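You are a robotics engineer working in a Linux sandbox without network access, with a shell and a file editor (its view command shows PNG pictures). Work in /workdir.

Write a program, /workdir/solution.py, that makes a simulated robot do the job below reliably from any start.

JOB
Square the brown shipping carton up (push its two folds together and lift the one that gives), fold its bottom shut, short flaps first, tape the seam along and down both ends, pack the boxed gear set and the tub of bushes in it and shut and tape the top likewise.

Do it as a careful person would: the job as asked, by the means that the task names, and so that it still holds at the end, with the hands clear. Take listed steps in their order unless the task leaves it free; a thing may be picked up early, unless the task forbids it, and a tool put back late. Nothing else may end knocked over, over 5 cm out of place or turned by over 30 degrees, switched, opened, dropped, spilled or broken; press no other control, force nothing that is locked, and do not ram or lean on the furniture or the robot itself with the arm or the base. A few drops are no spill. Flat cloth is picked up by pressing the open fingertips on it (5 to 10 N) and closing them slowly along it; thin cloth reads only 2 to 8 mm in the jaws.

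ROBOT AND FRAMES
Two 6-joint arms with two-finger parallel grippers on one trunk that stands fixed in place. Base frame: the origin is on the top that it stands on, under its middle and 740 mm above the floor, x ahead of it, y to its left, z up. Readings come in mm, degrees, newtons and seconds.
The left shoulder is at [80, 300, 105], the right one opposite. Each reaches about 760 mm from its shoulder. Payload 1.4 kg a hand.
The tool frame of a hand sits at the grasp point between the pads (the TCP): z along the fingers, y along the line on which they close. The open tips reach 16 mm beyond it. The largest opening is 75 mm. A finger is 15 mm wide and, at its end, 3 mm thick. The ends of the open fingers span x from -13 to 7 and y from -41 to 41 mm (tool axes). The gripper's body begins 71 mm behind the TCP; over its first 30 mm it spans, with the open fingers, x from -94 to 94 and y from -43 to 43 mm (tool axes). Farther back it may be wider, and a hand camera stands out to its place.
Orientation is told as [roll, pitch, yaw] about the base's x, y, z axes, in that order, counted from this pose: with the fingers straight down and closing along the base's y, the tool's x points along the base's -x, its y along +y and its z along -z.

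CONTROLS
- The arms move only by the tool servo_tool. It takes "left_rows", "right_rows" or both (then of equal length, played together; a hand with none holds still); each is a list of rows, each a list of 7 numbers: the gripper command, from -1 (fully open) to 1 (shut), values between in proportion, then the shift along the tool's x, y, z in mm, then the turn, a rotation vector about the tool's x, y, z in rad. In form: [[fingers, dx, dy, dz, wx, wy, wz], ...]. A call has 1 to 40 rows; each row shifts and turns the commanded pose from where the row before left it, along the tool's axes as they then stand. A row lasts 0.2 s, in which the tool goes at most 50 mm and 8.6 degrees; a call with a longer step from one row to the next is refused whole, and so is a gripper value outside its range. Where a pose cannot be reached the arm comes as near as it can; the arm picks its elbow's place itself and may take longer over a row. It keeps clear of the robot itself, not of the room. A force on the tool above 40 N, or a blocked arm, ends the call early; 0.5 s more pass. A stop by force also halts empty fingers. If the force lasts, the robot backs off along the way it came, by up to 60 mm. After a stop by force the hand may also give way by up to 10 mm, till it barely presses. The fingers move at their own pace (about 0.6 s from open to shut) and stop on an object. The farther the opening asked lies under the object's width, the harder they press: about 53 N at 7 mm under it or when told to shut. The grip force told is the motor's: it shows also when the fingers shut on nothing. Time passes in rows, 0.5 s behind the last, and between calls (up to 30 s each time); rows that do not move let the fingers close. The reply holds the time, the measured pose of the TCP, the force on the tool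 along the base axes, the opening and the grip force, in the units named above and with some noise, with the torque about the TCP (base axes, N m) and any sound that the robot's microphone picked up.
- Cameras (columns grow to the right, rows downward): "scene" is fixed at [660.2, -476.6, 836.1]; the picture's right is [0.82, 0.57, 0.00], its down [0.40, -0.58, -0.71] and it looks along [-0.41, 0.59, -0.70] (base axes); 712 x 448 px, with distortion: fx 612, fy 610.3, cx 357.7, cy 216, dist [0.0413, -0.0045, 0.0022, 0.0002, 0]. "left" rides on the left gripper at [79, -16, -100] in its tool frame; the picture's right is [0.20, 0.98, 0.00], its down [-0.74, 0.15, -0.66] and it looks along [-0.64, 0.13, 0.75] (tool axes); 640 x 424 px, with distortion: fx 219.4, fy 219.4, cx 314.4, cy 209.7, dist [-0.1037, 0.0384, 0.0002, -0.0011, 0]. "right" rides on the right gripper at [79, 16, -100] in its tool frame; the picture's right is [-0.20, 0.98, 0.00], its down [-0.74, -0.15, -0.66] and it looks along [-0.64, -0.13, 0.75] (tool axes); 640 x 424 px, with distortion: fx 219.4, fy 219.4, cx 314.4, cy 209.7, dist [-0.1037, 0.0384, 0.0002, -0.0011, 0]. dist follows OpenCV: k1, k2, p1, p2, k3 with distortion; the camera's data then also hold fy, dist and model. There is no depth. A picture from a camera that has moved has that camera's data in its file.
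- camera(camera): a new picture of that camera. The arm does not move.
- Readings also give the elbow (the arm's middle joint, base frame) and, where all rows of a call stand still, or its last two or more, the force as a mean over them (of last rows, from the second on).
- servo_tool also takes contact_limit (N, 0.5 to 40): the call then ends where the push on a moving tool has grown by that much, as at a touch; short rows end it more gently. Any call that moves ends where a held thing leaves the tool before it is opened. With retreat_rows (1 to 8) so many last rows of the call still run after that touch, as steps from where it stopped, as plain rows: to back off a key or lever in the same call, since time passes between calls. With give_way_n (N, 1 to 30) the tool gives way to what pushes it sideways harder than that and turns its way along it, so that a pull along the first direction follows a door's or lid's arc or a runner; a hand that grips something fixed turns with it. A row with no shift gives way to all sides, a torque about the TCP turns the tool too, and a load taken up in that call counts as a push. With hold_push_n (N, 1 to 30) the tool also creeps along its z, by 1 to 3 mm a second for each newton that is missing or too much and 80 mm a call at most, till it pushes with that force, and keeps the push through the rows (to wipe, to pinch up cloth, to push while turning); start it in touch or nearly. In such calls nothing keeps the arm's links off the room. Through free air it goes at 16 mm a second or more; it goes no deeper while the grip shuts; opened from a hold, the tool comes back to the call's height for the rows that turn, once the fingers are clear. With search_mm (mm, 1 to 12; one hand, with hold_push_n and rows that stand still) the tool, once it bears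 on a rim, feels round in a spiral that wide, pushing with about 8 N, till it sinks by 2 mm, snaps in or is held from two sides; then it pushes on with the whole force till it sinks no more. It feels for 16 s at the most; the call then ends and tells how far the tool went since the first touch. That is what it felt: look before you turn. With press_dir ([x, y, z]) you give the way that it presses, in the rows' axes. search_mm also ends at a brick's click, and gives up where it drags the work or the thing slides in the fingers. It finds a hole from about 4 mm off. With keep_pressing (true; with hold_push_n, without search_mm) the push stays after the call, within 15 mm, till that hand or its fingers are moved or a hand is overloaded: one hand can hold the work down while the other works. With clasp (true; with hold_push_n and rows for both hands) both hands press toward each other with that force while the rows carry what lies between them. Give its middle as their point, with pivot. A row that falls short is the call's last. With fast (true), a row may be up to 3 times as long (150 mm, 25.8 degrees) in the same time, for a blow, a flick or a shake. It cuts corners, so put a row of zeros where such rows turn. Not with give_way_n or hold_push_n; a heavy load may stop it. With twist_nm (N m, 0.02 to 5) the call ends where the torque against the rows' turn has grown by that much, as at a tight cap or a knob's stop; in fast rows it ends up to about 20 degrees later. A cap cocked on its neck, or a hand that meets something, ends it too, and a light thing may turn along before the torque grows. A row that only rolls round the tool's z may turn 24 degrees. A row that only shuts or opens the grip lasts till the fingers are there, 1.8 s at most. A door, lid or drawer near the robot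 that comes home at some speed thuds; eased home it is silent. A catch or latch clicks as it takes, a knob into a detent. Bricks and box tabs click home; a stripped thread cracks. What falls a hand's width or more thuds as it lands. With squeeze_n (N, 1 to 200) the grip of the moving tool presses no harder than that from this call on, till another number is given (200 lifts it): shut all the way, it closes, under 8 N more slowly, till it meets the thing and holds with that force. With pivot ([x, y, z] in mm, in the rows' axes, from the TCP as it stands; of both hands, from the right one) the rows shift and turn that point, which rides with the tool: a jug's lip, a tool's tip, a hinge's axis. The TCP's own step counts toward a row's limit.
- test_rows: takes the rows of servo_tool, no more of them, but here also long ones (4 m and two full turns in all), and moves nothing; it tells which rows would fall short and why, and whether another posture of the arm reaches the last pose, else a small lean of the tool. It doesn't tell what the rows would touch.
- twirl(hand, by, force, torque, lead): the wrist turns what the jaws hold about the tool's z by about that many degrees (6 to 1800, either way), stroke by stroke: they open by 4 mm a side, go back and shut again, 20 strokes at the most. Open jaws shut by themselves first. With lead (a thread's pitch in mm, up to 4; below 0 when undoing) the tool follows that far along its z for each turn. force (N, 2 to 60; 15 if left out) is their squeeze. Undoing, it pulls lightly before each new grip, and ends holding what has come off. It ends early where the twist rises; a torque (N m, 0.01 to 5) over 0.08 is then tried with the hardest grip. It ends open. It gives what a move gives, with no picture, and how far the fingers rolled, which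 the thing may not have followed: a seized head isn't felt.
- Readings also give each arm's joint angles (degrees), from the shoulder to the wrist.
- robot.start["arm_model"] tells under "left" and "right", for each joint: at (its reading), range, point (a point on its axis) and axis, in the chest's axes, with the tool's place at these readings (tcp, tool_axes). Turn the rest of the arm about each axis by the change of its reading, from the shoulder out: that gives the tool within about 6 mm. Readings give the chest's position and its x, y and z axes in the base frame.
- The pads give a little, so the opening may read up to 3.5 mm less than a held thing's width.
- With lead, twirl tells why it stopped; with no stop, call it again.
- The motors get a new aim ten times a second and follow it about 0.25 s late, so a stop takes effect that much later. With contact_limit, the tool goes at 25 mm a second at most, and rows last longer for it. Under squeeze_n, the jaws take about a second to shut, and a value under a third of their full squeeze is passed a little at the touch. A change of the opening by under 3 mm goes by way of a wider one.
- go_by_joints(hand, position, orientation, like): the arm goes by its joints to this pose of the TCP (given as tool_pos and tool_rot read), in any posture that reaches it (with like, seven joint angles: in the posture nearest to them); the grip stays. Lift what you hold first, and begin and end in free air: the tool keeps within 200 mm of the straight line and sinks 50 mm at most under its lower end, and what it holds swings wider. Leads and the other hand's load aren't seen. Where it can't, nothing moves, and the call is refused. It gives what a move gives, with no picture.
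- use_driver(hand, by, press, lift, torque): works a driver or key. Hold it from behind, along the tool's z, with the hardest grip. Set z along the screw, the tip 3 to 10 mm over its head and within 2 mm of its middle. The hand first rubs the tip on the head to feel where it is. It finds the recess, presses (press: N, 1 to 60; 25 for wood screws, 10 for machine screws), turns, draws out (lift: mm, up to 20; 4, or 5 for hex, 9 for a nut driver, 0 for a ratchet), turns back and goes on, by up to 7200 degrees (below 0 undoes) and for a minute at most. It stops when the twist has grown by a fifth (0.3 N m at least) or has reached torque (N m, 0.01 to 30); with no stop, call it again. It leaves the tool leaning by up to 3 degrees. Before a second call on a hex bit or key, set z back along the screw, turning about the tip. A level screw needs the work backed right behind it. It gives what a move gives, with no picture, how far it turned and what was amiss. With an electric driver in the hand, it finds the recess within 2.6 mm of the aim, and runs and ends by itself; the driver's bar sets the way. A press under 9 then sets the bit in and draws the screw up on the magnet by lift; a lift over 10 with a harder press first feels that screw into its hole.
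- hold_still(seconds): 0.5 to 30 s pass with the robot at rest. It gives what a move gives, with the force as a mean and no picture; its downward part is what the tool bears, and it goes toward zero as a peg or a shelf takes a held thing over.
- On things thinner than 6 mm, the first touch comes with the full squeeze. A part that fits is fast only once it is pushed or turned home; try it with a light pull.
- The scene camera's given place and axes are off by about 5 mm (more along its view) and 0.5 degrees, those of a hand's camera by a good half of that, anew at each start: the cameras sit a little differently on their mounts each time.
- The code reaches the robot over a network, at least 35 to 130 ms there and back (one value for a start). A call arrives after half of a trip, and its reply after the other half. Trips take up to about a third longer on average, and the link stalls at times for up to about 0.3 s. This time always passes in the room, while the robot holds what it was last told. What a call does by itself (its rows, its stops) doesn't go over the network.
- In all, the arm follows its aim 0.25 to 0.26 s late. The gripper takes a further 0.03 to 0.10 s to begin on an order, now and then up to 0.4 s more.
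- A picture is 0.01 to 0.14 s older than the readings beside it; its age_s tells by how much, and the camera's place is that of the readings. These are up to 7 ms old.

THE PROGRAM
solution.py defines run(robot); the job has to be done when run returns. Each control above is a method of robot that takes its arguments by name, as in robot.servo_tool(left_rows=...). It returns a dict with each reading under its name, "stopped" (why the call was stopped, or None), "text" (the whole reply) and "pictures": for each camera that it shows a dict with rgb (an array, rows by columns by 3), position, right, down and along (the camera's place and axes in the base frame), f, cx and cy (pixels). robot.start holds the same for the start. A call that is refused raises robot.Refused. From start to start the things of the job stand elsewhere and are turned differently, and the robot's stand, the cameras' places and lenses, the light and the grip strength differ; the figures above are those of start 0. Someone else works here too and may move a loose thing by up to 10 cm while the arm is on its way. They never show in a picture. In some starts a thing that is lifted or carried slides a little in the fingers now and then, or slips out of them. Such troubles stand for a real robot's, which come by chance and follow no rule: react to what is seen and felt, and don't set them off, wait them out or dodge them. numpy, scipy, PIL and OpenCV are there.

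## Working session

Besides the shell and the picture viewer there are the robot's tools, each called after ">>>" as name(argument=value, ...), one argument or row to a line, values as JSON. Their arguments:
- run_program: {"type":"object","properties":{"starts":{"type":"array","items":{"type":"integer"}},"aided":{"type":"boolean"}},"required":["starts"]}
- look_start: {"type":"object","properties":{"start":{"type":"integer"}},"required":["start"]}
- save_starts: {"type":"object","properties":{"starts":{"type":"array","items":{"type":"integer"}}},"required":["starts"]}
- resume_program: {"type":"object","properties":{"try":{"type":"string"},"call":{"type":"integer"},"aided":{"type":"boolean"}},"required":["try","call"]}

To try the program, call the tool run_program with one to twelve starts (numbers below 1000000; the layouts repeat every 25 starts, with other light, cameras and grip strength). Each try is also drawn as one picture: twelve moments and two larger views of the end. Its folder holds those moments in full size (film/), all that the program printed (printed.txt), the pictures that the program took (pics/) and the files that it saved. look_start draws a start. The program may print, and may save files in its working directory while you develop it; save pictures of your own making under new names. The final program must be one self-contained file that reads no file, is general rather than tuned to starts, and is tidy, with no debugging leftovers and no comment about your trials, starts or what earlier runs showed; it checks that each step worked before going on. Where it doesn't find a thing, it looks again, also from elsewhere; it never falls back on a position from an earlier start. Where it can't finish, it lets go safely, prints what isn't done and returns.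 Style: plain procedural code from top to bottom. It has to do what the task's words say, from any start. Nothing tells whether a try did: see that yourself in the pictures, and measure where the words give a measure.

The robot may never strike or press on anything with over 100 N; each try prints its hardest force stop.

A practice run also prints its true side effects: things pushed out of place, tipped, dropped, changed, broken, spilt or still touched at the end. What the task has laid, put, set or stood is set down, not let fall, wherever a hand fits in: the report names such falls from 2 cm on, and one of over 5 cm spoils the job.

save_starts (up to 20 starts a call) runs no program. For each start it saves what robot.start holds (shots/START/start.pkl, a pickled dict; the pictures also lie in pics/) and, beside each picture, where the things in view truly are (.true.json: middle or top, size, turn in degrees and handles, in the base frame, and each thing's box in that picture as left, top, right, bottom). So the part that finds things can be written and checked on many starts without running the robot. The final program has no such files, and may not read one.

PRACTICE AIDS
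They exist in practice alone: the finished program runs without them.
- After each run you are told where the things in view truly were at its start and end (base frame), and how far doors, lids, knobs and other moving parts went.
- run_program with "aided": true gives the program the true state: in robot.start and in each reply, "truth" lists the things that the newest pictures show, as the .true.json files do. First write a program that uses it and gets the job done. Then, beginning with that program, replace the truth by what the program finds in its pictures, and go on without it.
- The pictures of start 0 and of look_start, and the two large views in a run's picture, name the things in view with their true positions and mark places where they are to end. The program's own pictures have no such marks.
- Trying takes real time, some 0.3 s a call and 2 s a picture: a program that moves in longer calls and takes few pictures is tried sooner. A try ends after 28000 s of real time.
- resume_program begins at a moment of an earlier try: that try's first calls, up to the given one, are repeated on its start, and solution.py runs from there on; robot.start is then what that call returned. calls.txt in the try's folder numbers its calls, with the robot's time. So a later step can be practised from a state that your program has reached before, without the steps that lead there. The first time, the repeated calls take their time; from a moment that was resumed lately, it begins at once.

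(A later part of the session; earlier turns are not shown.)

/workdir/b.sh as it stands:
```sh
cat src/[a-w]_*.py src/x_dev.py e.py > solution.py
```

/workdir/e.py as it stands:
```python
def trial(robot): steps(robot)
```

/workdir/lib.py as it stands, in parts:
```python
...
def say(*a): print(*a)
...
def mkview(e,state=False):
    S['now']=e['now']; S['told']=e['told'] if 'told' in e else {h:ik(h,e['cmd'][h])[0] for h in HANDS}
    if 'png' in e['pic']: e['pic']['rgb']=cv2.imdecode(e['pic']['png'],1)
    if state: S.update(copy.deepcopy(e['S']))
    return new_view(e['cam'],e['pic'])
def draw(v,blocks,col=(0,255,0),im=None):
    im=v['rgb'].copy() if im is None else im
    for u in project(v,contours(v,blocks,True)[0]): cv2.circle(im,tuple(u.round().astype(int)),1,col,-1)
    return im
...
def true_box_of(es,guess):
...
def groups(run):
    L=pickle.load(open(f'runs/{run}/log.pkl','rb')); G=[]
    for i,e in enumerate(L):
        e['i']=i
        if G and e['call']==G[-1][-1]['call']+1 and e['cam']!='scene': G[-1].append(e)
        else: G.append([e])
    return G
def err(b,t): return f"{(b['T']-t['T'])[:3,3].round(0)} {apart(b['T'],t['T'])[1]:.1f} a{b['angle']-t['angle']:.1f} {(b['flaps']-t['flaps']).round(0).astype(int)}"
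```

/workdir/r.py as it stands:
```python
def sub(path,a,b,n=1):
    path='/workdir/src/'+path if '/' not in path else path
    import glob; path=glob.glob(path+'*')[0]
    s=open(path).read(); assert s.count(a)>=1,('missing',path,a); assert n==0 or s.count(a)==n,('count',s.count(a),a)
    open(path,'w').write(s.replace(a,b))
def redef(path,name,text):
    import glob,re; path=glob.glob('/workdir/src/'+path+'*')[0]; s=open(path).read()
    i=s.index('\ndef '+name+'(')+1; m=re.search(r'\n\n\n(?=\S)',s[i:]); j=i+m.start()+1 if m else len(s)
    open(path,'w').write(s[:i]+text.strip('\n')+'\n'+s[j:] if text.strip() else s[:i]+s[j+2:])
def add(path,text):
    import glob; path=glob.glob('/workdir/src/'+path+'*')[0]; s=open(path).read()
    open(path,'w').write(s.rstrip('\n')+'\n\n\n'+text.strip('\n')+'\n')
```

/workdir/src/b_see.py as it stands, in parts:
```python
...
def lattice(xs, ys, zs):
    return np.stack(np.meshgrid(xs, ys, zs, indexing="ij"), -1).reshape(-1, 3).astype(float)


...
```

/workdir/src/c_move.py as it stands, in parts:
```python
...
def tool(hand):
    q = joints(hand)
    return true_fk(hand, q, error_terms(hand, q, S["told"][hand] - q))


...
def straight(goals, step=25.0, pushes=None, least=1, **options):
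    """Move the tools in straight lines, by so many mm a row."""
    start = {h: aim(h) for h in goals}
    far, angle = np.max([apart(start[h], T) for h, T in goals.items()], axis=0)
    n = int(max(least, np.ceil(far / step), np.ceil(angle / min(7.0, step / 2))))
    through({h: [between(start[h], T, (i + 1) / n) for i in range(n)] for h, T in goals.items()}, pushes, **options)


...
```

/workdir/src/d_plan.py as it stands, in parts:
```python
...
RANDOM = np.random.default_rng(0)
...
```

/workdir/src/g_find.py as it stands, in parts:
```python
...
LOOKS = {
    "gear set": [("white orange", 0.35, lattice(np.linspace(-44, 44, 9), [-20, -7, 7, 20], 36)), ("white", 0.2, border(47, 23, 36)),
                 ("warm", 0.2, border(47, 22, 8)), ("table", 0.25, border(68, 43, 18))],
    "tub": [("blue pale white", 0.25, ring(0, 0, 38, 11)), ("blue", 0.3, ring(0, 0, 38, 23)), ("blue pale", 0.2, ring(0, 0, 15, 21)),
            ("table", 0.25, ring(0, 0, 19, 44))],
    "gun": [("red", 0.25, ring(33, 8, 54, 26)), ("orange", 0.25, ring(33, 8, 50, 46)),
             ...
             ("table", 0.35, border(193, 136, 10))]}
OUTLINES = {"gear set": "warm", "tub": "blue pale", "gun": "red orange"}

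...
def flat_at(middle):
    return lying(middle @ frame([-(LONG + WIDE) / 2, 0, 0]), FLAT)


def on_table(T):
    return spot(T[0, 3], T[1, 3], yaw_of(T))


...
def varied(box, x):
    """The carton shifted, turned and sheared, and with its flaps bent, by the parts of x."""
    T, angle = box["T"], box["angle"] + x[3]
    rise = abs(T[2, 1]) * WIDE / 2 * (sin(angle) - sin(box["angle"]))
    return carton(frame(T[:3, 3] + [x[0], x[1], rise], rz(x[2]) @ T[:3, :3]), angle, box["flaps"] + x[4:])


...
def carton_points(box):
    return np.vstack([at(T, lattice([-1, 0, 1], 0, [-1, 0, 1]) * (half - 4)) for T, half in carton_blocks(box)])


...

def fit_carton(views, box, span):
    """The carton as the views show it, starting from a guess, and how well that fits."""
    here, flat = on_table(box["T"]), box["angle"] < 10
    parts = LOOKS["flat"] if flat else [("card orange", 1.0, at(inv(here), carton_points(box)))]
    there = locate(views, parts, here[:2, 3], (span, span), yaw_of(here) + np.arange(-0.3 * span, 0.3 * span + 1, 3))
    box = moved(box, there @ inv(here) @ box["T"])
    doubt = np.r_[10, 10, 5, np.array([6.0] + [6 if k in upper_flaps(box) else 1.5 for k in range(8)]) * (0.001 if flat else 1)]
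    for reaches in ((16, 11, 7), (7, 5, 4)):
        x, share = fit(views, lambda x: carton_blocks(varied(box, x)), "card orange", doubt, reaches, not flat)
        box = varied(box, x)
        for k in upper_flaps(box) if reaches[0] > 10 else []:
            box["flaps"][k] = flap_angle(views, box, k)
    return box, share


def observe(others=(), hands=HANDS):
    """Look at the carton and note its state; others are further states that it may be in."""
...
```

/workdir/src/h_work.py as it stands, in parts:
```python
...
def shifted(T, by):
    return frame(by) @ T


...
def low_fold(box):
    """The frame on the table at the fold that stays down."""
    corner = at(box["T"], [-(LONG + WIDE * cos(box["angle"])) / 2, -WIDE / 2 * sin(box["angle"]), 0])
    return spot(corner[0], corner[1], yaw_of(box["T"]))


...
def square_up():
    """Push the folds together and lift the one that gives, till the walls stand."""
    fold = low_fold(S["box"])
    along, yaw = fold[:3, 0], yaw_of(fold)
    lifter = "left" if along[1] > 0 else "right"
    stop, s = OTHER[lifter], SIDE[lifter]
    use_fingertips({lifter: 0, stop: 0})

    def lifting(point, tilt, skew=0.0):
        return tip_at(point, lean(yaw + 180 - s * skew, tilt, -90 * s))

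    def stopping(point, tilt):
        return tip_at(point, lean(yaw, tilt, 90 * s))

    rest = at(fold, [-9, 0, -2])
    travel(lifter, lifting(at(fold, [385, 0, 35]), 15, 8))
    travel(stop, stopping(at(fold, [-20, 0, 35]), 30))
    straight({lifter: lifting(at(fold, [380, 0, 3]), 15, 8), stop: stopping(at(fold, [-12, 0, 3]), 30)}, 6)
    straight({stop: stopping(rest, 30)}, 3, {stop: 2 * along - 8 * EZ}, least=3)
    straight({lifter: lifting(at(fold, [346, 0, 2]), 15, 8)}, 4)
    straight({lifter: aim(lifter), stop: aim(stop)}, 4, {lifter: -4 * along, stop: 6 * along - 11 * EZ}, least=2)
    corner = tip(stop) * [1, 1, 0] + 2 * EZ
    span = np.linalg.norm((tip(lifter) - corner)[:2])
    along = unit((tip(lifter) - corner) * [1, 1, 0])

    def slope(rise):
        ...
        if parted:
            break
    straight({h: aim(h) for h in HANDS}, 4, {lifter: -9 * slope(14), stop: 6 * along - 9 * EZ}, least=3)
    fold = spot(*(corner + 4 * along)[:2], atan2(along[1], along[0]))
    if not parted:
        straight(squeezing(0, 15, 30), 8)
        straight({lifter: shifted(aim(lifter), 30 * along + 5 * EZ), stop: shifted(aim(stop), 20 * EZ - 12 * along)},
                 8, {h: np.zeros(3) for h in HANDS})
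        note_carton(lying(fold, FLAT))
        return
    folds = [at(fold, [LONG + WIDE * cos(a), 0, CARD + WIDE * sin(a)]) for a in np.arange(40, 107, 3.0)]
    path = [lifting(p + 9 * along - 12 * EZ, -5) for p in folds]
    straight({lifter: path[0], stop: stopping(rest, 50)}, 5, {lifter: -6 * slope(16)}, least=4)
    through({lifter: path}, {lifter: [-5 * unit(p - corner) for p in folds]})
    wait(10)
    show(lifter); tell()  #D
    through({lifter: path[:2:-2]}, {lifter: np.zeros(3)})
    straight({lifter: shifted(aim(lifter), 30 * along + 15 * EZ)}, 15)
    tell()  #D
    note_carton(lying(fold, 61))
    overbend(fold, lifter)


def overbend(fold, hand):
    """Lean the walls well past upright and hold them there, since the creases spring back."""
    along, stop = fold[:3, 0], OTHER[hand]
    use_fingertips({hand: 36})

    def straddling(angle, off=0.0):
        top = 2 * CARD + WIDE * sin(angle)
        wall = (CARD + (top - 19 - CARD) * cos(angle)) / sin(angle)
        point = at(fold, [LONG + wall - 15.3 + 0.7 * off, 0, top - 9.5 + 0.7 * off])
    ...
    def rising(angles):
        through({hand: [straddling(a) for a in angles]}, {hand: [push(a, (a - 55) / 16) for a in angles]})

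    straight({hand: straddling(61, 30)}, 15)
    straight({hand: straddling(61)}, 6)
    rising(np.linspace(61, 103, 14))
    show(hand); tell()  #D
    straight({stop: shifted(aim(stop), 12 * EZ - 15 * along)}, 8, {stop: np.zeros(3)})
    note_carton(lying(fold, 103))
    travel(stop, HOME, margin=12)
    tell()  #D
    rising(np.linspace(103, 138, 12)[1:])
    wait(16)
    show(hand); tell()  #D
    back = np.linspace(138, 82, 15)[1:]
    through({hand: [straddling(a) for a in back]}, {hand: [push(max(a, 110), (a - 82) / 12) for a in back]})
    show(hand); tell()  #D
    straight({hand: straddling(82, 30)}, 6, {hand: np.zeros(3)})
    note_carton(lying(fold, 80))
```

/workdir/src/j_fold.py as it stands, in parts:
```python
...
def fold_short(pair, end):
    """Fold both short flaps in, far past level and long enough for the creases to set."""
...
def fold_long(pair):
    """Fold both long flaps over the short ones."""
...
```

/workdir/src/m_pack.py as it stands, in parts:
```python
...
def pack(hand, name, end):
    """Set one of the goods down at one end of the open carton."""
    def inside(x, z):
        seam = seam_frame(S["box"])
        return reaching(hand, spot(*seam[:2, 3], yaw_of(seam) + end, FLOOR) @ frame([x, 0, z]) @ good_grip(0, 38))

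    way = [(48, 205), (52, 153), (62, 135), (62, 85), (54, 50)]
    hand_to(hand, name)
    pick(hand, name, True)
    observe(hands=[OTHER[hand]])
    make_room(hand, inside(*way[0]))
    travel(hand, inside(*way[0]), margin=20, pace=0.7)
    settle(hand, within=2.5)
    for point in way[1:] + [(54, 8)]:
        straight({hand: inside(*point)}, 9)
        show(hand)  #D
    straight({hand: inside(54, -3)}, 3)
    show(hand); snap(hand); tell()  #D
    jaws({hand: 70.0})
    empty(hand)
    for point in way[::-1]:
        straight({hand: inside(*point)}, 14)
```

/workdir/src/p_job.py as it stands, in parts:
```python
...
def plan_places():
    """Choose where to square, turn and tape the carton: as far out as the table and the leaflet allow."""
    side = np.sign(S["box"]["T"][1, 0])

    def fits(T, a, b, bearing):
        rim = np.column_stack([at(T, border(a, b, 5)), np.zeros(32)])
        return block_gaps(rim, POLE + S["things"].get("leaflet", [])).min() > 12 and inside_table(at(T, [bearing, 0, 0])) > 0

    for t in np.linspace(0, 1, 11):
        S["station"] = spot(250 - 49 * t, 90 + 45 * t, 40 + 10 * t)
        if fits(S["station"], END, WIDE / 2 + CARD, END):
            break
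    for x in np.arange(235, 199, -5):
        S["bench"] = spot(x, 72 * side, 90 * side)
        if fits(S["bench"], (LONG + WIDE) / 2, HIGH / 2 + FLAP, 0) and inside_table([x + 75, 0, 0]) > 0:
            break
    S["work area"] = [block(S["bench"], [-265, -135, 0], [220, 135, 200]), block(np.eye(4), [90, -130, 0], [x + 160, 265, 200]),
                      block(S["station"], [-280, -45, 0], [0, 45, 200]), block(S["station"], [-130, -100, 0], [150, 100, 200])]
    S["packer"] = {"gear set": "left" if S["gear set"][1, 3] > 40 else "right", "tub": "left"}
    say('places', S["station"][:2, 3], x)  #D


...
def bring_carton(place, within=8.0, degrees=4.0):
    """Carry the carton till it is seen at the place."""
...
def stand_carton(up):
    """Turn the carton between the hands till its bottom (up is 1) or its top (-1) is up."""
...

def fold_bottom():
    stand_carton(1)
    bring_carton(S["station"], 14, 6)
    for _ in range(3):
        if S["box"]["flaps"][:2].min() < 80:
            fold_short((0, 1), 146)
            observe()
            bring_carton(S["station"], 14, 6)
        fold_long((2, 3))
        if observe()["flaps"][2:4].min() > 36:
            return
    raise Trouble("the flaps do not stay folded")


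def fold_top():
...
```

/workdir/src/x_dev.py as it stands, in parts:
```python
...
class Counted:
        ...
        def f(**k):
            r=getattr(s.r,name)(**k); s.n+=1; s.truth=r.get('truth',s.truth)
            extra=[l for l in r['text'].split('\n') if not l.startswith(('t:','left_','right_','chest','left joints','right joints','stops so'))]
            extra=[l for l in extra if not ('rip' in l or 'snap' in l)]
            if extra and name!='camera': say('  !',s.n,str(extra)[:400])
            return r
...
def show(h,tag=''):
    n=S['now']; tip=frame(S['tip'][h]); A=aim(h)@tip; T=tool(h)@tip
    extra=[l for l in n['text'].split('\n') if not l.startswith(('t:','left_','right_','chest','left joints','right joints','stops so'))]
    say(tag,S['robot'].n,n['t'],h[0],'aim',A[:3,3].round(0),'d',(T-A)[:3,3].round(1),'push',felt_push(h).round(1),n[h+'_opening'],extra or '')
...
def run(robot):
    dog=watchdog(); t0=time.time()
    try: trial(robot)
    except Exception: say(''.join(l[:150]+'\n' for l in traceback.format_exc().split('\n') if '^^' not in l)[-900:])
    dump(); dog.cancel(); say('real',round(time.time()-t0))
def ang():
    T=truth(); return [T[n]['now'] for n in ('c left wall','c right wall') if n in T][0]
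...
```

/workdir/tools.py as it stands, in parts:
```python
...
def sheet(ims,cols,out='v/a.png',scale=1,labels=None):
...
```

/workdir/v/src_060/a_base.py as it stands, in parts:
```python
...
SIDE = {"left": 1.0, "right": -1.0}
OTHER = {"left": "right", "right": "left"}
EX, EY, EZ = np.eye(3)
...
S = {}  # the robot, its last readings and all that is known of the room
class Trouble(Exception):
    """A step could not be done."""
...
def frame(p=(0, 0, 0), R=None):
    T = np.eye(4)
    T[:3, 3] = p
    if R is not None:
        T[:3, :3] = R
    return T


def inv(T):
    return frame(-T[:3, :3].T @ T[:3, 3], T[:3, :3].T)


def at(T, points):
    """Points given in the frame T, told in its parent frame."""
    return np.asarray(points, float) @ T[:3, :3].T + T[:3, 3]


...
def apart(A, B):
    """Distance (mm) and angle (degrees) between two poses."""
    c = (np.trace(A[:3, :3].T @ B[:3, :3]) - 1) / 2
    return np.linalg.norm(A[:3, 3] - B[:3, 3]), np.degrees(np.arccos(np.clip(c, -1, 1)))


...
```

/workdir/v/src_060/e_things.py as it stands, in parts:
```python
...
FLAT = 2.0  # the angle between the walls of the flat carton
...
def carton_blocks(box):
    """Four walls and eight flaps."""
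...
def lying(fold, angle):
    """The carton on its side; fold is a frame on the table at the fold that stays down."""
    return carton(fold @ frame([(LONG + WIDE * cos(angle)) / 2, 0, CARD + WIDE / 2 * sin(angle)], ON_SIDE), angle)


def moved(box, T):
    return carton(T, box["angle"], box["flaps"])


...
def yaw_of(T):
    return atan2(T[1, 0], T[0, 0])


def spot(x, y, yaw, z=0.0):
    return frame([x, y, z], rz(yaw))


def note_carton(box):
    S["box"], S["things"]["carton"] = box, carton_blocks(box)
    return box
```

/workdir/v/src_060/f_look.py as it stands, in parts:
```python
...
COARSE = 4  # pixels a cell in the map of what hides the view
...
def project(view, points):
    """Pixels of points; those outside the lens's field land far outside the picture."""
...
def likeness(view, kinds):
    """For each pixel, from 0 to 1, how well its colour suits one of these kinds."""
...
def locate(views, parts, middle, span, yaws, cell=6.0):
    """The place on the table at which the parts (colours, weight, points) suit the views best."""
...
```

View /workdir/v/a.png

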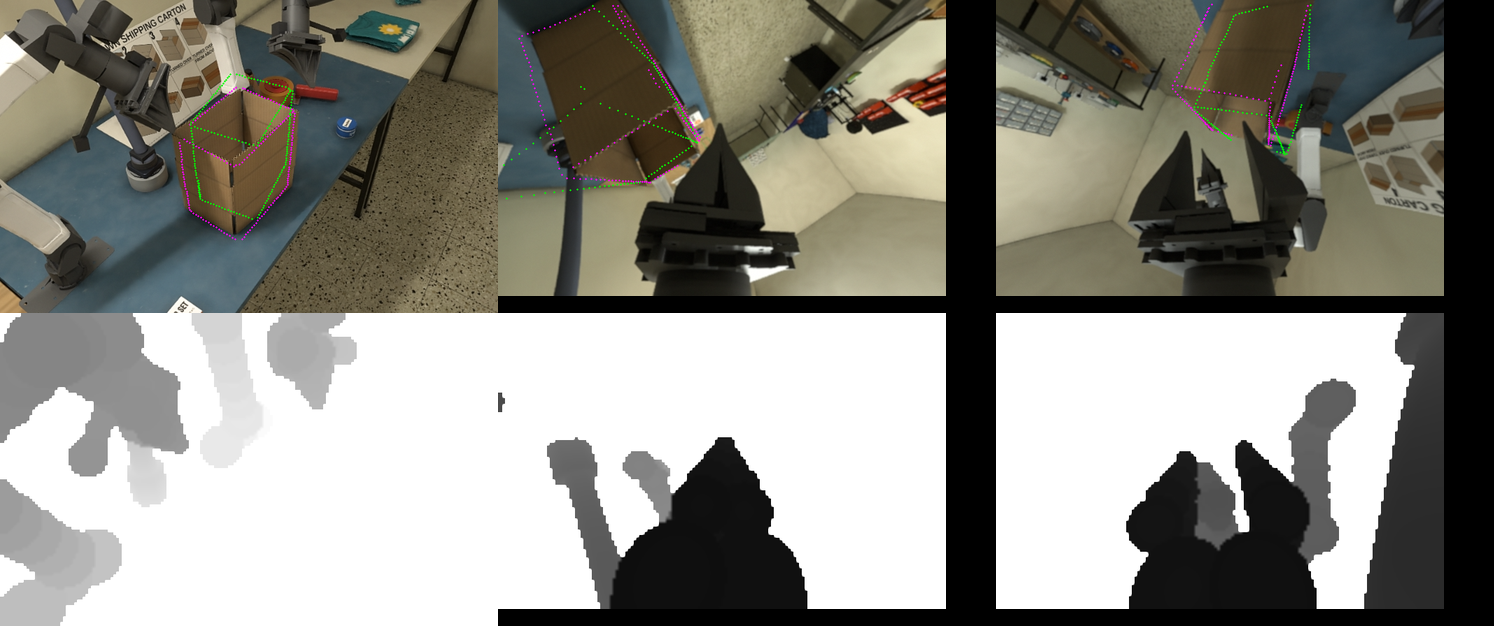

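```bash
cd /workdir && cat > ed.py <<'E'
from r import *
sub('g_','''def fit_carton(views, box, span):
    """The carton as the views show it, starting from a guess, and how well that fits."""
    here, flat = on_table(box["T"]), box["angle"] < 10
    parts = LOOKS["flat"] if flat else [("card orange", 1.0, at(inv(here), carton_points(box)))]
    there = locate(views, parts, here[:2, 3], (span, span), yaw_of(here) + np.arange(-0.3 * span, 0.3 * span + 1, 3))
    box = moved(box, there @ inv(here) @ box["T"])
''','''def cover_card(views, box, span):
    """The carton, shifted, turned and sheared till it covers most of the card in the views and least of all else."""
    worths = []
    for view in views:
        far = np.linalg.norm((view["T"] - box["T"])[:3, 3])
        card = likeness(view, "card orange")[::COARSE, ::COARSE]
        worths.append((2 * card - 1) * (view["depth"] > far) * view["rays"][..., 2] ** 2 * (far / view["f"]) ** 2)

    def covered(box):
        corners = np.array([at(T, CORNERS * half) for T, half in carton_blocks(box)])
        masks = [np.zeros(worth.shape, np.uint8) for worth in worths]
        for view, mask in zip(views, masks):
            for uv in (project(view, corners) * 16 / COARSE).astype(np.int32):
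                cv2.fillConvexPoly(mask, cv2.convexHull(uv), 1, shift=4)
        return sum((mask * worth).sum() for mask, worth in zip(masks, worths))

    best = covered(box)
    for spread in np.geomspace(span / 2.5, 3, 450):
        trial = varied(box, np.r_[spread * RANDOM.normal(size=4) * RANDOM.choice([0.2, 1], 4) * [1, 1, 0.5, 0.7], np.zeros(8)])
        score = covered(trial) if 10 < trial["angle"] < 160 else best
        if score > best:
            best, box = score, trial
    return box


def fit_carton(views, box, span):
    """The carton as the views show it, starting from a guess, and how well that fits."""
    here, flat = on_table(box["T"]), box["angle"] < 10
    if flat:
        box = flat_at(locate(views, LOOKS["flat"], here[:2, 3], (span, span), yaw_of(here) + np.arange(-0.3 * span, 0.3 * span + 1, 3)))
    else:
        box = cover_card(views, box, span)
''')
sub('g_','''OUTLINES = {''','''CORNERS = lattice([-1, 1], [-1, 1], [-1, 1])
OUTLINES = {''')
sub('h_','''    show(hand)  #D
    straight({hand: shifted(goal @ press, 3 * EZ)}''','''    beyond = goal
    for _ in range(3):
        here = on_table(tool(hand) @ inv(press))
        show(hand)  #D
        if np.all(np.less(apart(here, goal), (3, 1.5))):
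            break
        beyond = goal @ inv(here) @ beyond
        straight({hand: beyond @ press}, 4)
    straight({hand: goal @ press}, pushes={hand: -6 * EZ}, least=2)
    show(hand)  #D
    straight({hand: shifted(goal @ press, 3 * EZ)}''')
sub('h_','''    fold = low_fold(S["box"])
    along, yaw = fold[:3, 0], yaw_of(fold)
    lifter = "left" if along[1] > 0 else "right"
    stop, s = OTHER[lifter], SIDE[lifter]
''','''    fold = low_fold(S["box"])
    along, yaw = fold[:3, 0], yaw_of(fold)
    lifter = "left" if along[1] > 0 else "right"
    stop, s = OTHER[lifter], SIDE[lifter]
    # The hands work a little beyond the walls' middle, where the lifting one is clear of its own shoulder.
    inward = frame(s * np.clip(250 - fold[0, 3], 0, 30) * EY)
    fold = fold @ inv(inward)
''')
sub('h_','[385, 0, 35]), 15, 8))','[382, 0, 35]), 15, 20))')
sub('h_','[380, 0, 3]), 15, 8)','[378, 0, 3]), 15, 20)')
sub('h_','note_carton(lying(fold, FLAT))','note_carton(lying(fold @ inward, FLAT))')
sub('h_','''    note_carton(lying(fold, 61))
    overbend(fold, lifter)''','''    note_carton(lying(fold @ inward, 61))
    overbend(fold, inward, lifter)''')
sub('h_','def overbend(fold, hand):','def overbend(fold, inward, hand):')
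sub('h_','lying(fold, 103)','lying(fold @ inward, 103)')
sub('h_','lying(fold, 80)','lying(fold @ inward, 85)')
sub('p_','spot(x, 72 * side, 90 * side)','spot(x, 60 * side, 90 * side)')
sub('p_','[-265, -135, 0], [220, 135, 200]','[-260, -135, 0], [225, 135, 200]')
redef('p_','fold_bottom','''
def fold_bottom():
    stand_carton(1)
    for _ in range(3):
        if S["box"]["flaps"][:2].min() < 80:
            fold_short((0, 1), 146)
            observe()
            continue
        bring_carton(S["station"], 14, 6)
        fold_long((2, 3))
        if observe()["flaps"][2:4].min() > 36:
            return
    raise Trouble("the flaps do not stay folded")
''')
sub('x_',"""say(''.join(l[:150]+'\\n' for l in traceback.format_exc().split('\\n') if '^^' not in l)[-900:])""","""where()""")
add('x_','''
def where():
    e=sys.exc_info(); say('EXC',repr(e[1])[:200],' > '.join(f'{f.name}:{f.lineno}' for f in traceback.extract_tb(e[2])[-9:]))
''')
E
python3 ed.py; cat > t16.py <<'E'
from lib import *
import sys
ims=[]
for run in sys.argv[1].split(','):
 for g in groups(run):
    if g[0]['tag']<2 or len(g)<2 or g[0]['i'] not in eval(sys.argv[2]): continue
    views=[mkview(e,True) for e in g]; box=S['box']; t=true_box_of(g,box)
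    if box['angle']<10: continue
    t0=time.time(); b,sh=fit_carton(views,box,110)
    print(run,g[0]['i'],'guess',err(box,t),'| fit',round(sh,2),err(b,t),round(time.time()-t0,1))
    ims+=[draw(v,carton_blocks(b)) for v in views]
if len(sys.argv)>3: sheet(ims,3,scale=float(sys.argv[3]))
E
python3 t16.py 061_start0 'range(99)'
```

```text
061_start0 42 guess [ 1. 14. -1.] 1.7 a-9.8 [0 0 0 0 0 0 0 0] | fit 0.94 [-1.  2.  0.] 0.4 a1.3 [ 0 -1 -1  1 -1  0  0  0] 0.5
061_start0 45 guess [-3.  3.  0.] 0.8 a3.3 [ 0 -1 -1  1 -1  0  0  0] | fit 0.88 [-2.  3.  0.] 0.4 a0.8 [ 0  0 -2  0 -1  0  0  0] 0.6
061_start0 48 guess [ 1.  1. -1.] 8.3 a-11.3 [-1  0 -2  0 -1  0 -1  1] | fit 0.7 [-0.  3. -1.] 1.8 a-0.1 [-1  0  1  1  0  0  1  1] 0.6
061_start0 51 guess [ 1.  1. -1.] 8.3 a-11.3 [-1  0 -2  0 -1  0 -1  1] | fit 0.71 [-2.  3. -1.] 1.0 a0.5 [ 0 -1  1  2  1  0  0  1] 0.7
061_start0 54 guess [-16.  28.  -2.] 22.8 a-0.0 [0 0 7 0 0 0 0 0] | fit 0.85 [-2.  5. -2.] 1.0 a-1.1 [-1  1 -3  1  2  0  0  0] 0.6
061_start0 57 guess [-11.   7.  -3.] 9.0 a31.5 [-1  1 -3  1  2  0  0  0] | fit 0.75 [-1.  3. -3.] 0.7 a-0.9 [-1  1 -1 -2  2  0  0 -1] 0.6
061_start0 60 guess [-11.   7.  -3.] 9.0 a31.5 [-1  1 -3  1  2  0  0  0] | fit 0.77 [-1.  3. -3.] 0.7 a-0.8 [ 0  0 -1 -2  2  0  1 -1] 0.6
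```

```bash
cd /workdir && sh b.sh
```

```text
(no output)
```

>>> run_program(
  starts=[9,0,6,22],
  aided=true,
)

```text
start 9: the program ran to its end; ended at 698 s after 324 calls; force stops 0; side effects: none; picture: runs/062_start9/film.png
truly, at the start (base frame, mm): brown shipping carton middle [215.0, 140.0, 2.0], turned 90.0 degrees; boxed gear set middle [346.0, -104.0, 18.0], turned 88.0 degrees; brown shipping carton inside top [257.0, 140.0, 79.0], turned 90.0 degrees; tub of bushes middle [132.0, -51.0, 19.0], turned 80.0 degrees; brown shipping carton back bottom flap middle [301.0, 290.0, 11.0], turned to 0.0 degrees (shut 90.0, open 0.0); blue plug middle [325.0, -444.0, 7.0], turned -90.0 degrees; brown shipping carton back wall middle [215.0, 290.0, 11.0], turned to 178.0 degrees (shut 90.0, open 0.0); brown shipping carton front bottom flap middle [301.0, 140.0, 2.0], turned to 0.0 degrees (shut 90.0, open 0.0); brown shipping carton left bottom flap middle [297.0, 110.0, 8.0], turned to 0.0 degrees (shut 90.0, open 0.0); blue plug middle [325.0, -496.0, 7.0], turned -90.0 degrees; brown shipping carton left wall middle [215.0, 110.0, 8.0], turned to 2.0 degrees (shut 90.0, open 0.0); brown shipping carton back top flap middle [129.0, 290.0, 11.0], turned to 0.0 degrees (shut 90.0, open 0.0); blue motor lead middle [201.0, -470.0, 3.0]; brown shipping carton front top flap middle [129.0, 140.0, 2.0], turned to 0.0 degrees (shut 90.0, open 0.0); brown shipping carton left top flap middle [133.0, 110.0, 8.0], turned to 0.0 degrees (shut 90.0, open 0.0); red tape gun middle [186.0, 541.0, 29.0], turned -170.0 degrees
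truly, at the end (base frame, mm): brown shipping carton middle [160.0, 82.0, 50.0], turned 91.0 degrees; boxed gear set middle [350.0, -267.0, 18.0], turned 90.0 degrees; brown shipping carton inside top [236.0, 83.0, 8.0], turned 91.0 degrees; tub of bushes middle [315.0, 476.0, 19.0], turned -100.0 degrees; brown shipping carton right top flap middle [234.0, 187.0, 132.0], turned to -0.0 degrees (shut 90.0, open 0.0); brown shipping carton left top flap middle [239.0, -27.0, 132.0], turned to 0.0 degrees (shut 90.0, open 0.0); brown shipping carton back top flap middle [313.0, 79.0, 136.0], turned to 0.4 degrees (shut 90.0, open 0.0); brown shipping carton front top flap middle [160.0, 82.0, 136.0], turned to 0.6 degrees (shut 90.0, open 0.0); brown shipping carton left wall middle [239.0, -27.0, 50.0], turned to 92.2 degrees (shut 90.0, open 0.0); brown shipping carton right wall middle [234.0, 187.0, 50.0], turned to 92.2 degrees (shut 90.0, open 0.0); brown shipping carton back wall middle [313.0, 79.0, 50.0], turned to 87.8 degrees (shut 90.0, open 0.0); brown shipping carton right bottom flap middle [234.0, 149.0, 6.0], turned to 89.9 degrees (shut 90.0, open 0.0); brown shipping carton left bottom flap middle [239.0, 12.0, 6.0], turned to 89.9 degrees (shut 90.0, open 0.0); brown shipping carton back bottom flap middle [275.0, 78.0, 2.0], turned to 90.2 degrees (shut 90.0, open 0.0); brown shipping carton front bottom flap middle [198.0, 82.0, 2.0], turned to 90.2 degrees (shut 90.0, open 0.0); red tape gun middle [182.0, 542.0, 29.0], turned -169.0 degrees
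truly, parts that move: brown shipping carton back bottom flap turns from 90 (shut) to 0 (open) degrees: 0 at the start, -1.5 to 90.4 on the way, 90.2 at the end; brown shipping carton back wall turns from 90 (shut) to 0 (open) degrees: 178 at the start, 45 to 178 on the way, 87.8 at the end; brown shipping carton front bottom flap turns from 90 (shut) to 0 (open) degrees: 0 at the start, -1.5 to 90.4 on the way, 90.2 at the end; brown shipping carton left bottom flap turns from 90 (shut) to 0 (open) degrees: 0 at the start, 0 to 153.8 on the way, 89.9 at the end; brown shipping carton left wall turns from 90 (shut) to 0 (open) degrees: 2 at the start, 2 to 135 on the way, 92.2 at the end; brown shipping carton back top flap turns from 90 (shut) to 0 (open) degrees: 0 at the start, -3.2 to 2.3 on the way, 0.4 at the end; brown shipping carton front top flap turns from 90 (shut) to 0 (open) degrees: 0 at the start, -1.4 to 5.2 on the way, 0.6 at the end; brown shipping carton left top flap turns from 90 (shut) to 0 (open) degrees: 0 at the start, 0 to 0 on the way, 0 at the end

start 0: the program ran to its end; ended at 225 s after 120 calls; force stops 1, the hardest at 42 N; side effects: order box is still touched; order box left is still touched; order box back is still touched; order gears is still touched; picture: runs/062_start0/film.png
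truly, at the start (base frame, mm): brown shipping carton middle [159.0, 55.0, 2.0], turned 87.0 degrees; boxed gear set middle [335.0, -72.0, 18.0], turned 81.0 degrees; brown shipping carton inside top [202.0, 53.0, 79.0], turned 87.0 degrees; brown shipping carton back bottom flap middle [253.0, 201.0, 11.0], turned to 0.0 degrees (shut 90.0, open 0.0); blue plug middle [325.0, -444.0, 7.0], turned -90.0 degrees; blue plug middle [325.0, -496.0, 7.0], turned -90.0 degrees; brown shipping carton back wall middle [166.0, 205.0, 11.0], turned to 178.0 degrees (shut 90.0, open 0.0); blue motor lead middle [201.0, -470.0, 3.0]; brown shipping carton front bottom flap middle [246.0, 51.0, 2.0], turned to 0.0 degrees (shut 90.0, open 0.0); brown shipping carton left bottom flap middle [240.0, 21.0, 8.0], turned to 0.0 degrees (shut 90.0, open 0.0); brown shipping carton back top flap middle [80.0, 209.0, 11.0], turned to 0.0 degrees (shut 90.0, open 0.0); red tape gun middle [125.0, 496.0, 29.0], turned -158.0 degrees; brown shipping carton left wall middle [158.0, 25.0, 8.0], turned to 2.0 degrees (shut 90.0, open 0.0); brown shipping carton front top flap middle [73.0, 59.0, 2.0], turned to 0.0 degrees (shut 90.0, open 0.0); brown shipping carton left top flap middle [76.0, 29.0, 8.0], turned to 0.0 degrees (shut 90.0, open 0.0)
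truly, at the end (base frame, mm): brown shipping carton middle [227.0, -25.0, 16.0], turned 85.0 degrees; boxed gear set middle [344.0, -264.0, 18.0], turned 92.0 degrees; brown shipping carton inside top [266.0, -38.0, 93.0], turned 85.0 degrees; tub of bushes middle [348.0, 455.0, 19.0], turned 51.0 degrees; brown shipping carton left wall middle [223.0, -63.0, 39.0], turned to 18.9 degrees (shut 90.0, open 0.0); brown shipping carton left bottom flap middle [305.0, -70.0, 41.0], turned to 0.0 degrees (shut 90.0, open 0.0); brown shipping carton right bottom flap middle [322.0, 139.0, 64.0], turned to -0.0 degrees (shut 90.0, open 0.0); brown shipping carton back wall middle [237.0, 109.0, 85.0], turned to 161.1 degrees (shut 90.0, open 0.0); brown shipping carton back bottom flap middle [323.0, 101.0, 87.0], turned to 0.0 degrees (shut 90.0, open 0.0); brown shipping carton front bottom flap middle [313.0, -33.0, 18.0], turned to 0.1 degrees (shut 90.0, open 0.0); brown shipping carton left top flap middle [141.0, -56.0, 38.0], turned to 0.0 degrees (shut 90.0, open 0.0); brown shipping carton back top flap middle [151.0, 116.0, 83.0], turned to 0.0 degrees (shut 90.0, open 0.0); brown shipping carton front top flap middle [141.0, -18.0, 15.0], turned to 1.2 degrees (shut 90.0, open 0.0); blue plug middle [325.0, -444.0, 7.0], turned -90.0 degrees; blue motor lead middle [201.0, -470.0, 3.0]; red tape gun middle [125.0, 496.0, 29.0], turned -158.0 degrees
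truly, parts that move: brown shipping carton back bottom flap turns from 90 (shut) to 0 (open) degrees: 0 at the start, 0 to 0 on the way, 0 at the end; brown shipping carton back wall turns from 90 (shut) to 0 (open) degrees: 178 at the start, 159.9 to 178 on the way, 161.1 at the end; brown shipping carton front bottom flap turns from 90 (shut) to 0 (open) degrees: 0 at the start, 0 to 0.1 on the way, 0.1 at the end; brown shipping carton left bottom flap turns from 90 (shut) to 0 (open) degrees: 0 at the start, 0 to 0 on the way, 0 at the end; brown shipping carton back top flap turns from 90 (shut) to 0 (open) degrees: 0 at the start, 0 to 0 on the way, 0 at the end; brown shipping carton left wall turns from 90 (shut) to 0 (open) degrees: 2 at the start, 2 to 20.1 on the way, 18.9 at the end; brown shipping carton front top flap turns from 90 (shut) to 0 (open) degrees: 0 at the start, 0 to 1.2 on the way, 1.2 at the end; brown shipping carton left top flap turns from 90 (shut) to 0 (open) degrees: 0 at the start, 0 to 0 on the way, 0 at the end

start 6: the program ran to its end; ended at 231 s after 127 calls; force stops 0; side effects: none; picture: runs/062_start6/film.png
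truly, at the start (base frame, mm): boxed gear set middle [175.0, 201.0, 18.0], turned -137.0 degrees; brown shipping carton inside top [95.0, -91.0, 79.0], turned -101.0 degrees; tub of bushes middle [144.0, 93.0, 19.0], turned 86.0 degrees; brown shipping carton back top flap middle [191.0, -264.0, 11.0], turned to 0.0 degrees (shut 90.0, open 0.0); red tape gun middle [224.0, -470.0, 29.0], turned 11.0 degrees; brown shipping carton front top flap middle [221.0, -117.0, 2.0], turned to 0.0 degrees (shut 90.0, open 0.0); brown shipping carton back wall middle [107.0, -247.0, 11.0], turned to 178.0 degrees (shut 90.0, open 0.0); carton leaflet middle [464.0, -108.0, 133.0], turned -100.0 degrees; brown shipping carton left top flap middle [223.0, -86.0, 8.0], turned to 0.0 degrees (shut 90.0, open 0.0); brown shipping carton left wall middle [142.0, -70.0, 8.0], turned to 2.0 degrees (shut 90.0, open 0.0); brown shipping carton right bottom flap middle [20.0, -260.0, 4.0], turned to -0.0 degrees (shut 90.0, open 0.0); brown shipping carton back bottom flap middle [22.0, -230.0, 11.0], turned to 0.0 degrees (shut 90.0, open 0.0); brown shipping carton front bottom flap middle [51.0, -83.0, 2.0], turned to 0.0 degrees (shut 90.0, open 0.0); blue motor lead middle [149.0, 520.0, 3.0]; brown shipping carton left bottom flap middle [61.0, -54.0, 8.0], turned to 0.0 degrees (shut 90.0, open 0.0); blue plug middle [25.0, 494.0, 7.0], turned 90.0 degrees
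truly, at the end (base frame, mm): brown shipping carton middle [217.0, 13.0, 2.0], turned -95.0 degrees; boxed gear set middle [375.0, 293.0, 18.0], turned 180.0 degrees; brown shipping carton inside top [175.0, 17.0, 79.0], turned -95.0 degrees; tub of bushes middle [356.0, 396.0, 19.0], turned 83.0 degrees; brown shipping carton left wall middle [220.0, 43.0, 8.0], turned to 2.0 degrees (shut 90.0, open 0.0); brown shipping carton right wall middle [202.0, -167.0, 4.0], turned to 2.0 degrees (shut 90.0, open 0.0); brown shipping carton left top flap middle [302.0, 36.0, 8.0], turned to 0.0 degrees (shut 90.0, open 0.0); brown shipping carton back wall middle [204.0, -136.0, 11.0], turned to 178.0 degrees (shut 90.0, open 0.0); brown shipping carton left bottom flap middle [138.0, 50.0, 8.0], turned to 0.0 degrees (shut 90.0, open 0.0); brown shipping carton back top flap middle [290.0, -144.0, 11.0], turned to 0.0 degrees (shut 90.0, open 0.0); brown shipping carton right bottom flap middle [119.0, -159.0, 4.0], turned to -0.0 degrees (shut 90.0, open 0.0); brown shipping carton front top flap middle [303.0, 6.0, 2.0], turned to 0.1 degrees (shut 90.0, open 0.0); brown shipping carton front bottom flap middle [131.0, 20.0, 2.0], turned to 0.1 degrees (shut 90.0, open 0.0); brown shipping carton back bottom flap middle [118.0, -129.0, 11.0], turned to 0.0 degrees (shut 90.0, open 0.0); red tape gun middle [224.0, -470.0, 29.0], turned 11.0 degrees; carton leaflet middle [464.0, -108.0, 133.0], turned -100.0 degrees
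truly, parts that move: brown shipping carton back top flap turns from 90 (shut) to 0 (open) degrees: 0 at the start, 0 to 0 on the way, 0 at the end; brown shipping carton front top flap turns from 90 (shut) to 0 (open) degrees: 0 at the start, 0 to 0.1 on the way, 0.1 at the end; brown shipping carton back wall turns from 90 (shut) to 0 (open) degrees: 178 at the start, 178 to 178 on the way, 178 at the end; brown shipping carton left top flap turns from 90 (shut) to 0 (open) degrees: 0 at the start, 0 to 0 on the way, 0 at the end; brown shipping carton left wall turns from 90 (shut) to 0 (open) degrees: 2 at the start, 2 to 2 on the way, 2 at the end; brown shipping carton right bottom flap turns from 90 (shut) to 0 (open) degrees: -0 at the start, -0 to -0 on the way, -0 at the end; brown shipping carton back bottom flap turns from 90 (shut) to 0 (open) degrees: 0 at the start, 0 to 0 on the way, 0 at the end; brown shipping carton front bottom flap turns from 90 (shut) to 0 (open) degrees: 0 at the start, 0 to 0.1 on the way, 0.1 at the end

start 22: the program ran to its end; ended at 188 s after 95 calls; force stops 0; side effects: none; picture: runs/062_start22/film.png
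truly, at the start (base frame, mm): brown shipping carton middle [149.0, -34.0, 2.0], turned -113.0 degrees; boxed gear set middle [222.0, 213.0, 18.0], turned 153.0 degrees; brown shipping carton inside top [111.0, -17.0, 79.0], turned -113.0 degrees; tub of bushes middle [8.0, 124.0, 19.0], turned 116.0 degrees; red tape gun middle [290.0, -381.0, 29.0], turned -2.0 degrees; carton leaflet middle [441.0, 65.0, 133.0], turned -87.0 degrees; brown shipping carton back top flap middle [170.0, -206.0, 11.0], turned to 0.0 degrees (shut 90.0, open 0.0); brown shipping carton front top flap middle [229.0, -68.0, 2.0], turned to 0.0 degrees (shut 90.0, open 0.0); brown shipping carton left top flap middle [237.0, -39.0, 8.0], turned to 0.0 degrees (shut 90.0, open 0.0); brown shipping carton back wall middle [90.0, -172.0, 11.0], turned to 178.0 degrees (shut 90.0, open 0.0); brown shipping carton left wall middle [161.0, -6.0, 8.0], turned to 2.0 degrees (shut 90.0, open 0.0); brown shipping carton right wall middle [78.0, -199.0, 4.0], turned to 2.0 degrees (shut 90.0, open 0.0); brown shipping carton left bottom flap middle [85.0, 26.0, 8.0], turned to 0.0 degrees (shut 90.0, open 0.0); blue motor lead middle [149.0, 620.0, 3.0]; brown shipping carton front bottom flap middle [70.0, 0.0, 2.0], turned to 0.0 degrees (shut 90.0, open 0.0); brown shipping carton right bottom flap middle [3.0, -167.0, 4.0], turned to -0.0 degrees (shut 90.0, open 0.0)
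truly, at the end (base frame, mm): brown shipping carton middle [218.0, 13.0, 2.0], turned -96.0 degrees; boxed gear set middle [350.0, 458.0, 18.0], turned 149.0 degrees; brown shipping carton inside top [176.0, 18.0, 79.0], turned -96.0 degrees; tub of bushes middle [8.0, 124.0, 19.0], turned 116.0 degrees; brown shipping carton left wall middle [221.0, 43.0, 8.0], turned to 2.0 degrees (shut 90.0, open 0.0); brown shipping carton right wall middle [200.0, -166.0, 4.0], turned to 2.0 degrees (shut 90.0, open 0.0); brown shipping carton left top flap middle [303.0, 35.0, 8.0], turned to 0.0 degrees (shut 90.0, open 0.0); brown shipping carton back wall middle [203.0, -136.0, 11.0], turned to 178.0 degrees (shut 90.0, open 0.0); brown shipping carton front top flap middle [304.0, 5.0, 2.0], turned to 0.2 degrees (shut 90.0, open 0.0); brown shipping carton back top flap middle [289.0, -145.0, 11.0], turned to 0.0 degrees (shut 90.0, open 0.0); red tape gun middle [290.0, -381.0, 29.0], turned -2.0 degrees; brown shipping carton left bottom flap middle [139.0, 52.0, 8.0], turned to 0.0 degrees (shut 90.0, open 0.0); brown shipping carton right bottom flap middle [118.0, -157.0, 4.0], turned to -0.0 degrees (shut 90.0, open 0.0); brown shipping carton front bottom flap middle [132.0, 22.0, 2.0], turned to 0.0 degrees (shut 90.0, open 0.0); brown shipping carton back bottom flap middle [117.0, -127.0, 11.0], turned to 0.0 degrees (shut 90.0, open 0.0); carton leaflet middle [447.0, 66.0, 133.0], turned -88.0 degrees
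truly, parts that move: brown shipping carton back top flap turns from 90 (shut) to 0 (open) degrees: 0 at the start, 0 to 0 on the way, 0 at the end; brown shipping carton front top flap turns from 90 (shut) to 0 (open) degrees: 0 at the start, 0 to 0.2 on the way, 0.2 at the end; brown shipping carton left top flap turns from 90 (shut) to 0 (open) degrees: 0 at the start, 0 to 0 on the way, 0 at the end; brown shipping carton back wall turns from 90 (shut) to 0 (open) degrees: 178 at the start, 178 to 178 on the way, 178 at the end; brown shipping carton left wall turns from 90 (shut) to 0 (open) degrees: 2 at the start, 2 to 2 on the way, 2 at the end; brown shipping carton right wall turns from 90 (shut) to 0 (open) degrees: 2 at the start, 2 to 2 on the way, 2 at the end; brown shipping carton left bottom flap turns from 90 (shut) to 0 (open) degrees: 0 at the start, 0 to 0 on the way, 0 at the end; brown shipping carton front bottom flap turns from 90 (shut) to 0 (open) degrees: 0 at the start, 0 to 0 on the way, 0 at the end
```

```bash
cd /workdir; grep "MARK\|EXC\|real\|  ! " runs/062*/out.txt | cut -c10-260
```

```text
start0/out.txt:MARK 1 call 53 t 99.6
start0/out.txt:MARK 2 call 87 t 169.4
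start0/out.txt:  ! 120 ['stopped in row 5 (right hand): the force on the tool passed its limit at 42 N (the readings are from after the stop); the commanded pose is now the measured one']
start0/out.txt:EXC Trouble('the robot stopped short (stopped in row 5 (right hand): the force on the tool passed its limit at 42 N (the readings are from after the stop); the commanded pose is now the measured one)') trial:2244 > steps:2239 > square:2
start0/out.txt:real 211
start22/out.txt:MARK 1 call 52 t 94.0
start22/out.txt:MARK 2 call 68 t 140.5
start22/out.txt:  ! 95 ["right hand out of reach, approached as far as the arm can: row 4 (row 4: the arm would meet the robot's body; short by 6.0 mm and 0.0 degrees)"]
start22/out.txt:EXC Trouble('the robot stopped short (out of reach)') trial:2244 > steps:2239 > square:2032 > square_up:1351 > straight:393 > through:2203 > through:385 > follow:377 > send:361
start22/out.txt:real 191
start6/out.txt:MARK 1 call 52 t 95.9
start6/out.txt:MARK 2 call 88 t 165.7
start6/out.txt:  ! 127 ["right hand out of reach, approached as far as the arm can: row 4 (row 4: the arm would meet the robot's body; short by 5.0 mm and 0.0 degrees)"]
start6/out.txt:EXC Trouble('the robot stopped short (out of reach)') trial:2244 > steps:2239 > square:2032 > square_up:1351 > straight:393 > through:2203 > through:385 > follow:377 > send:361
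start6/out.txt:real 226
start9/out.txt:MARK 1 call 52 t 96.7
start9/out.txt:MARK 2 call 80 t 163.9
start9/out.txt:MARK 3 call 150 t 304.5
start9/out.txt:MARK 4 call 213 t 467.1
start9/out.txt:MARK 5 call 282 t 602.0
start9/out.txt:EXC Trouble('the carton is not seen as it should be') run:2173 > trial:2244 > steps:2239 > turn_over:2105 > stand_carton:2058 > observe:1274
start9/out.txt:real 616
```

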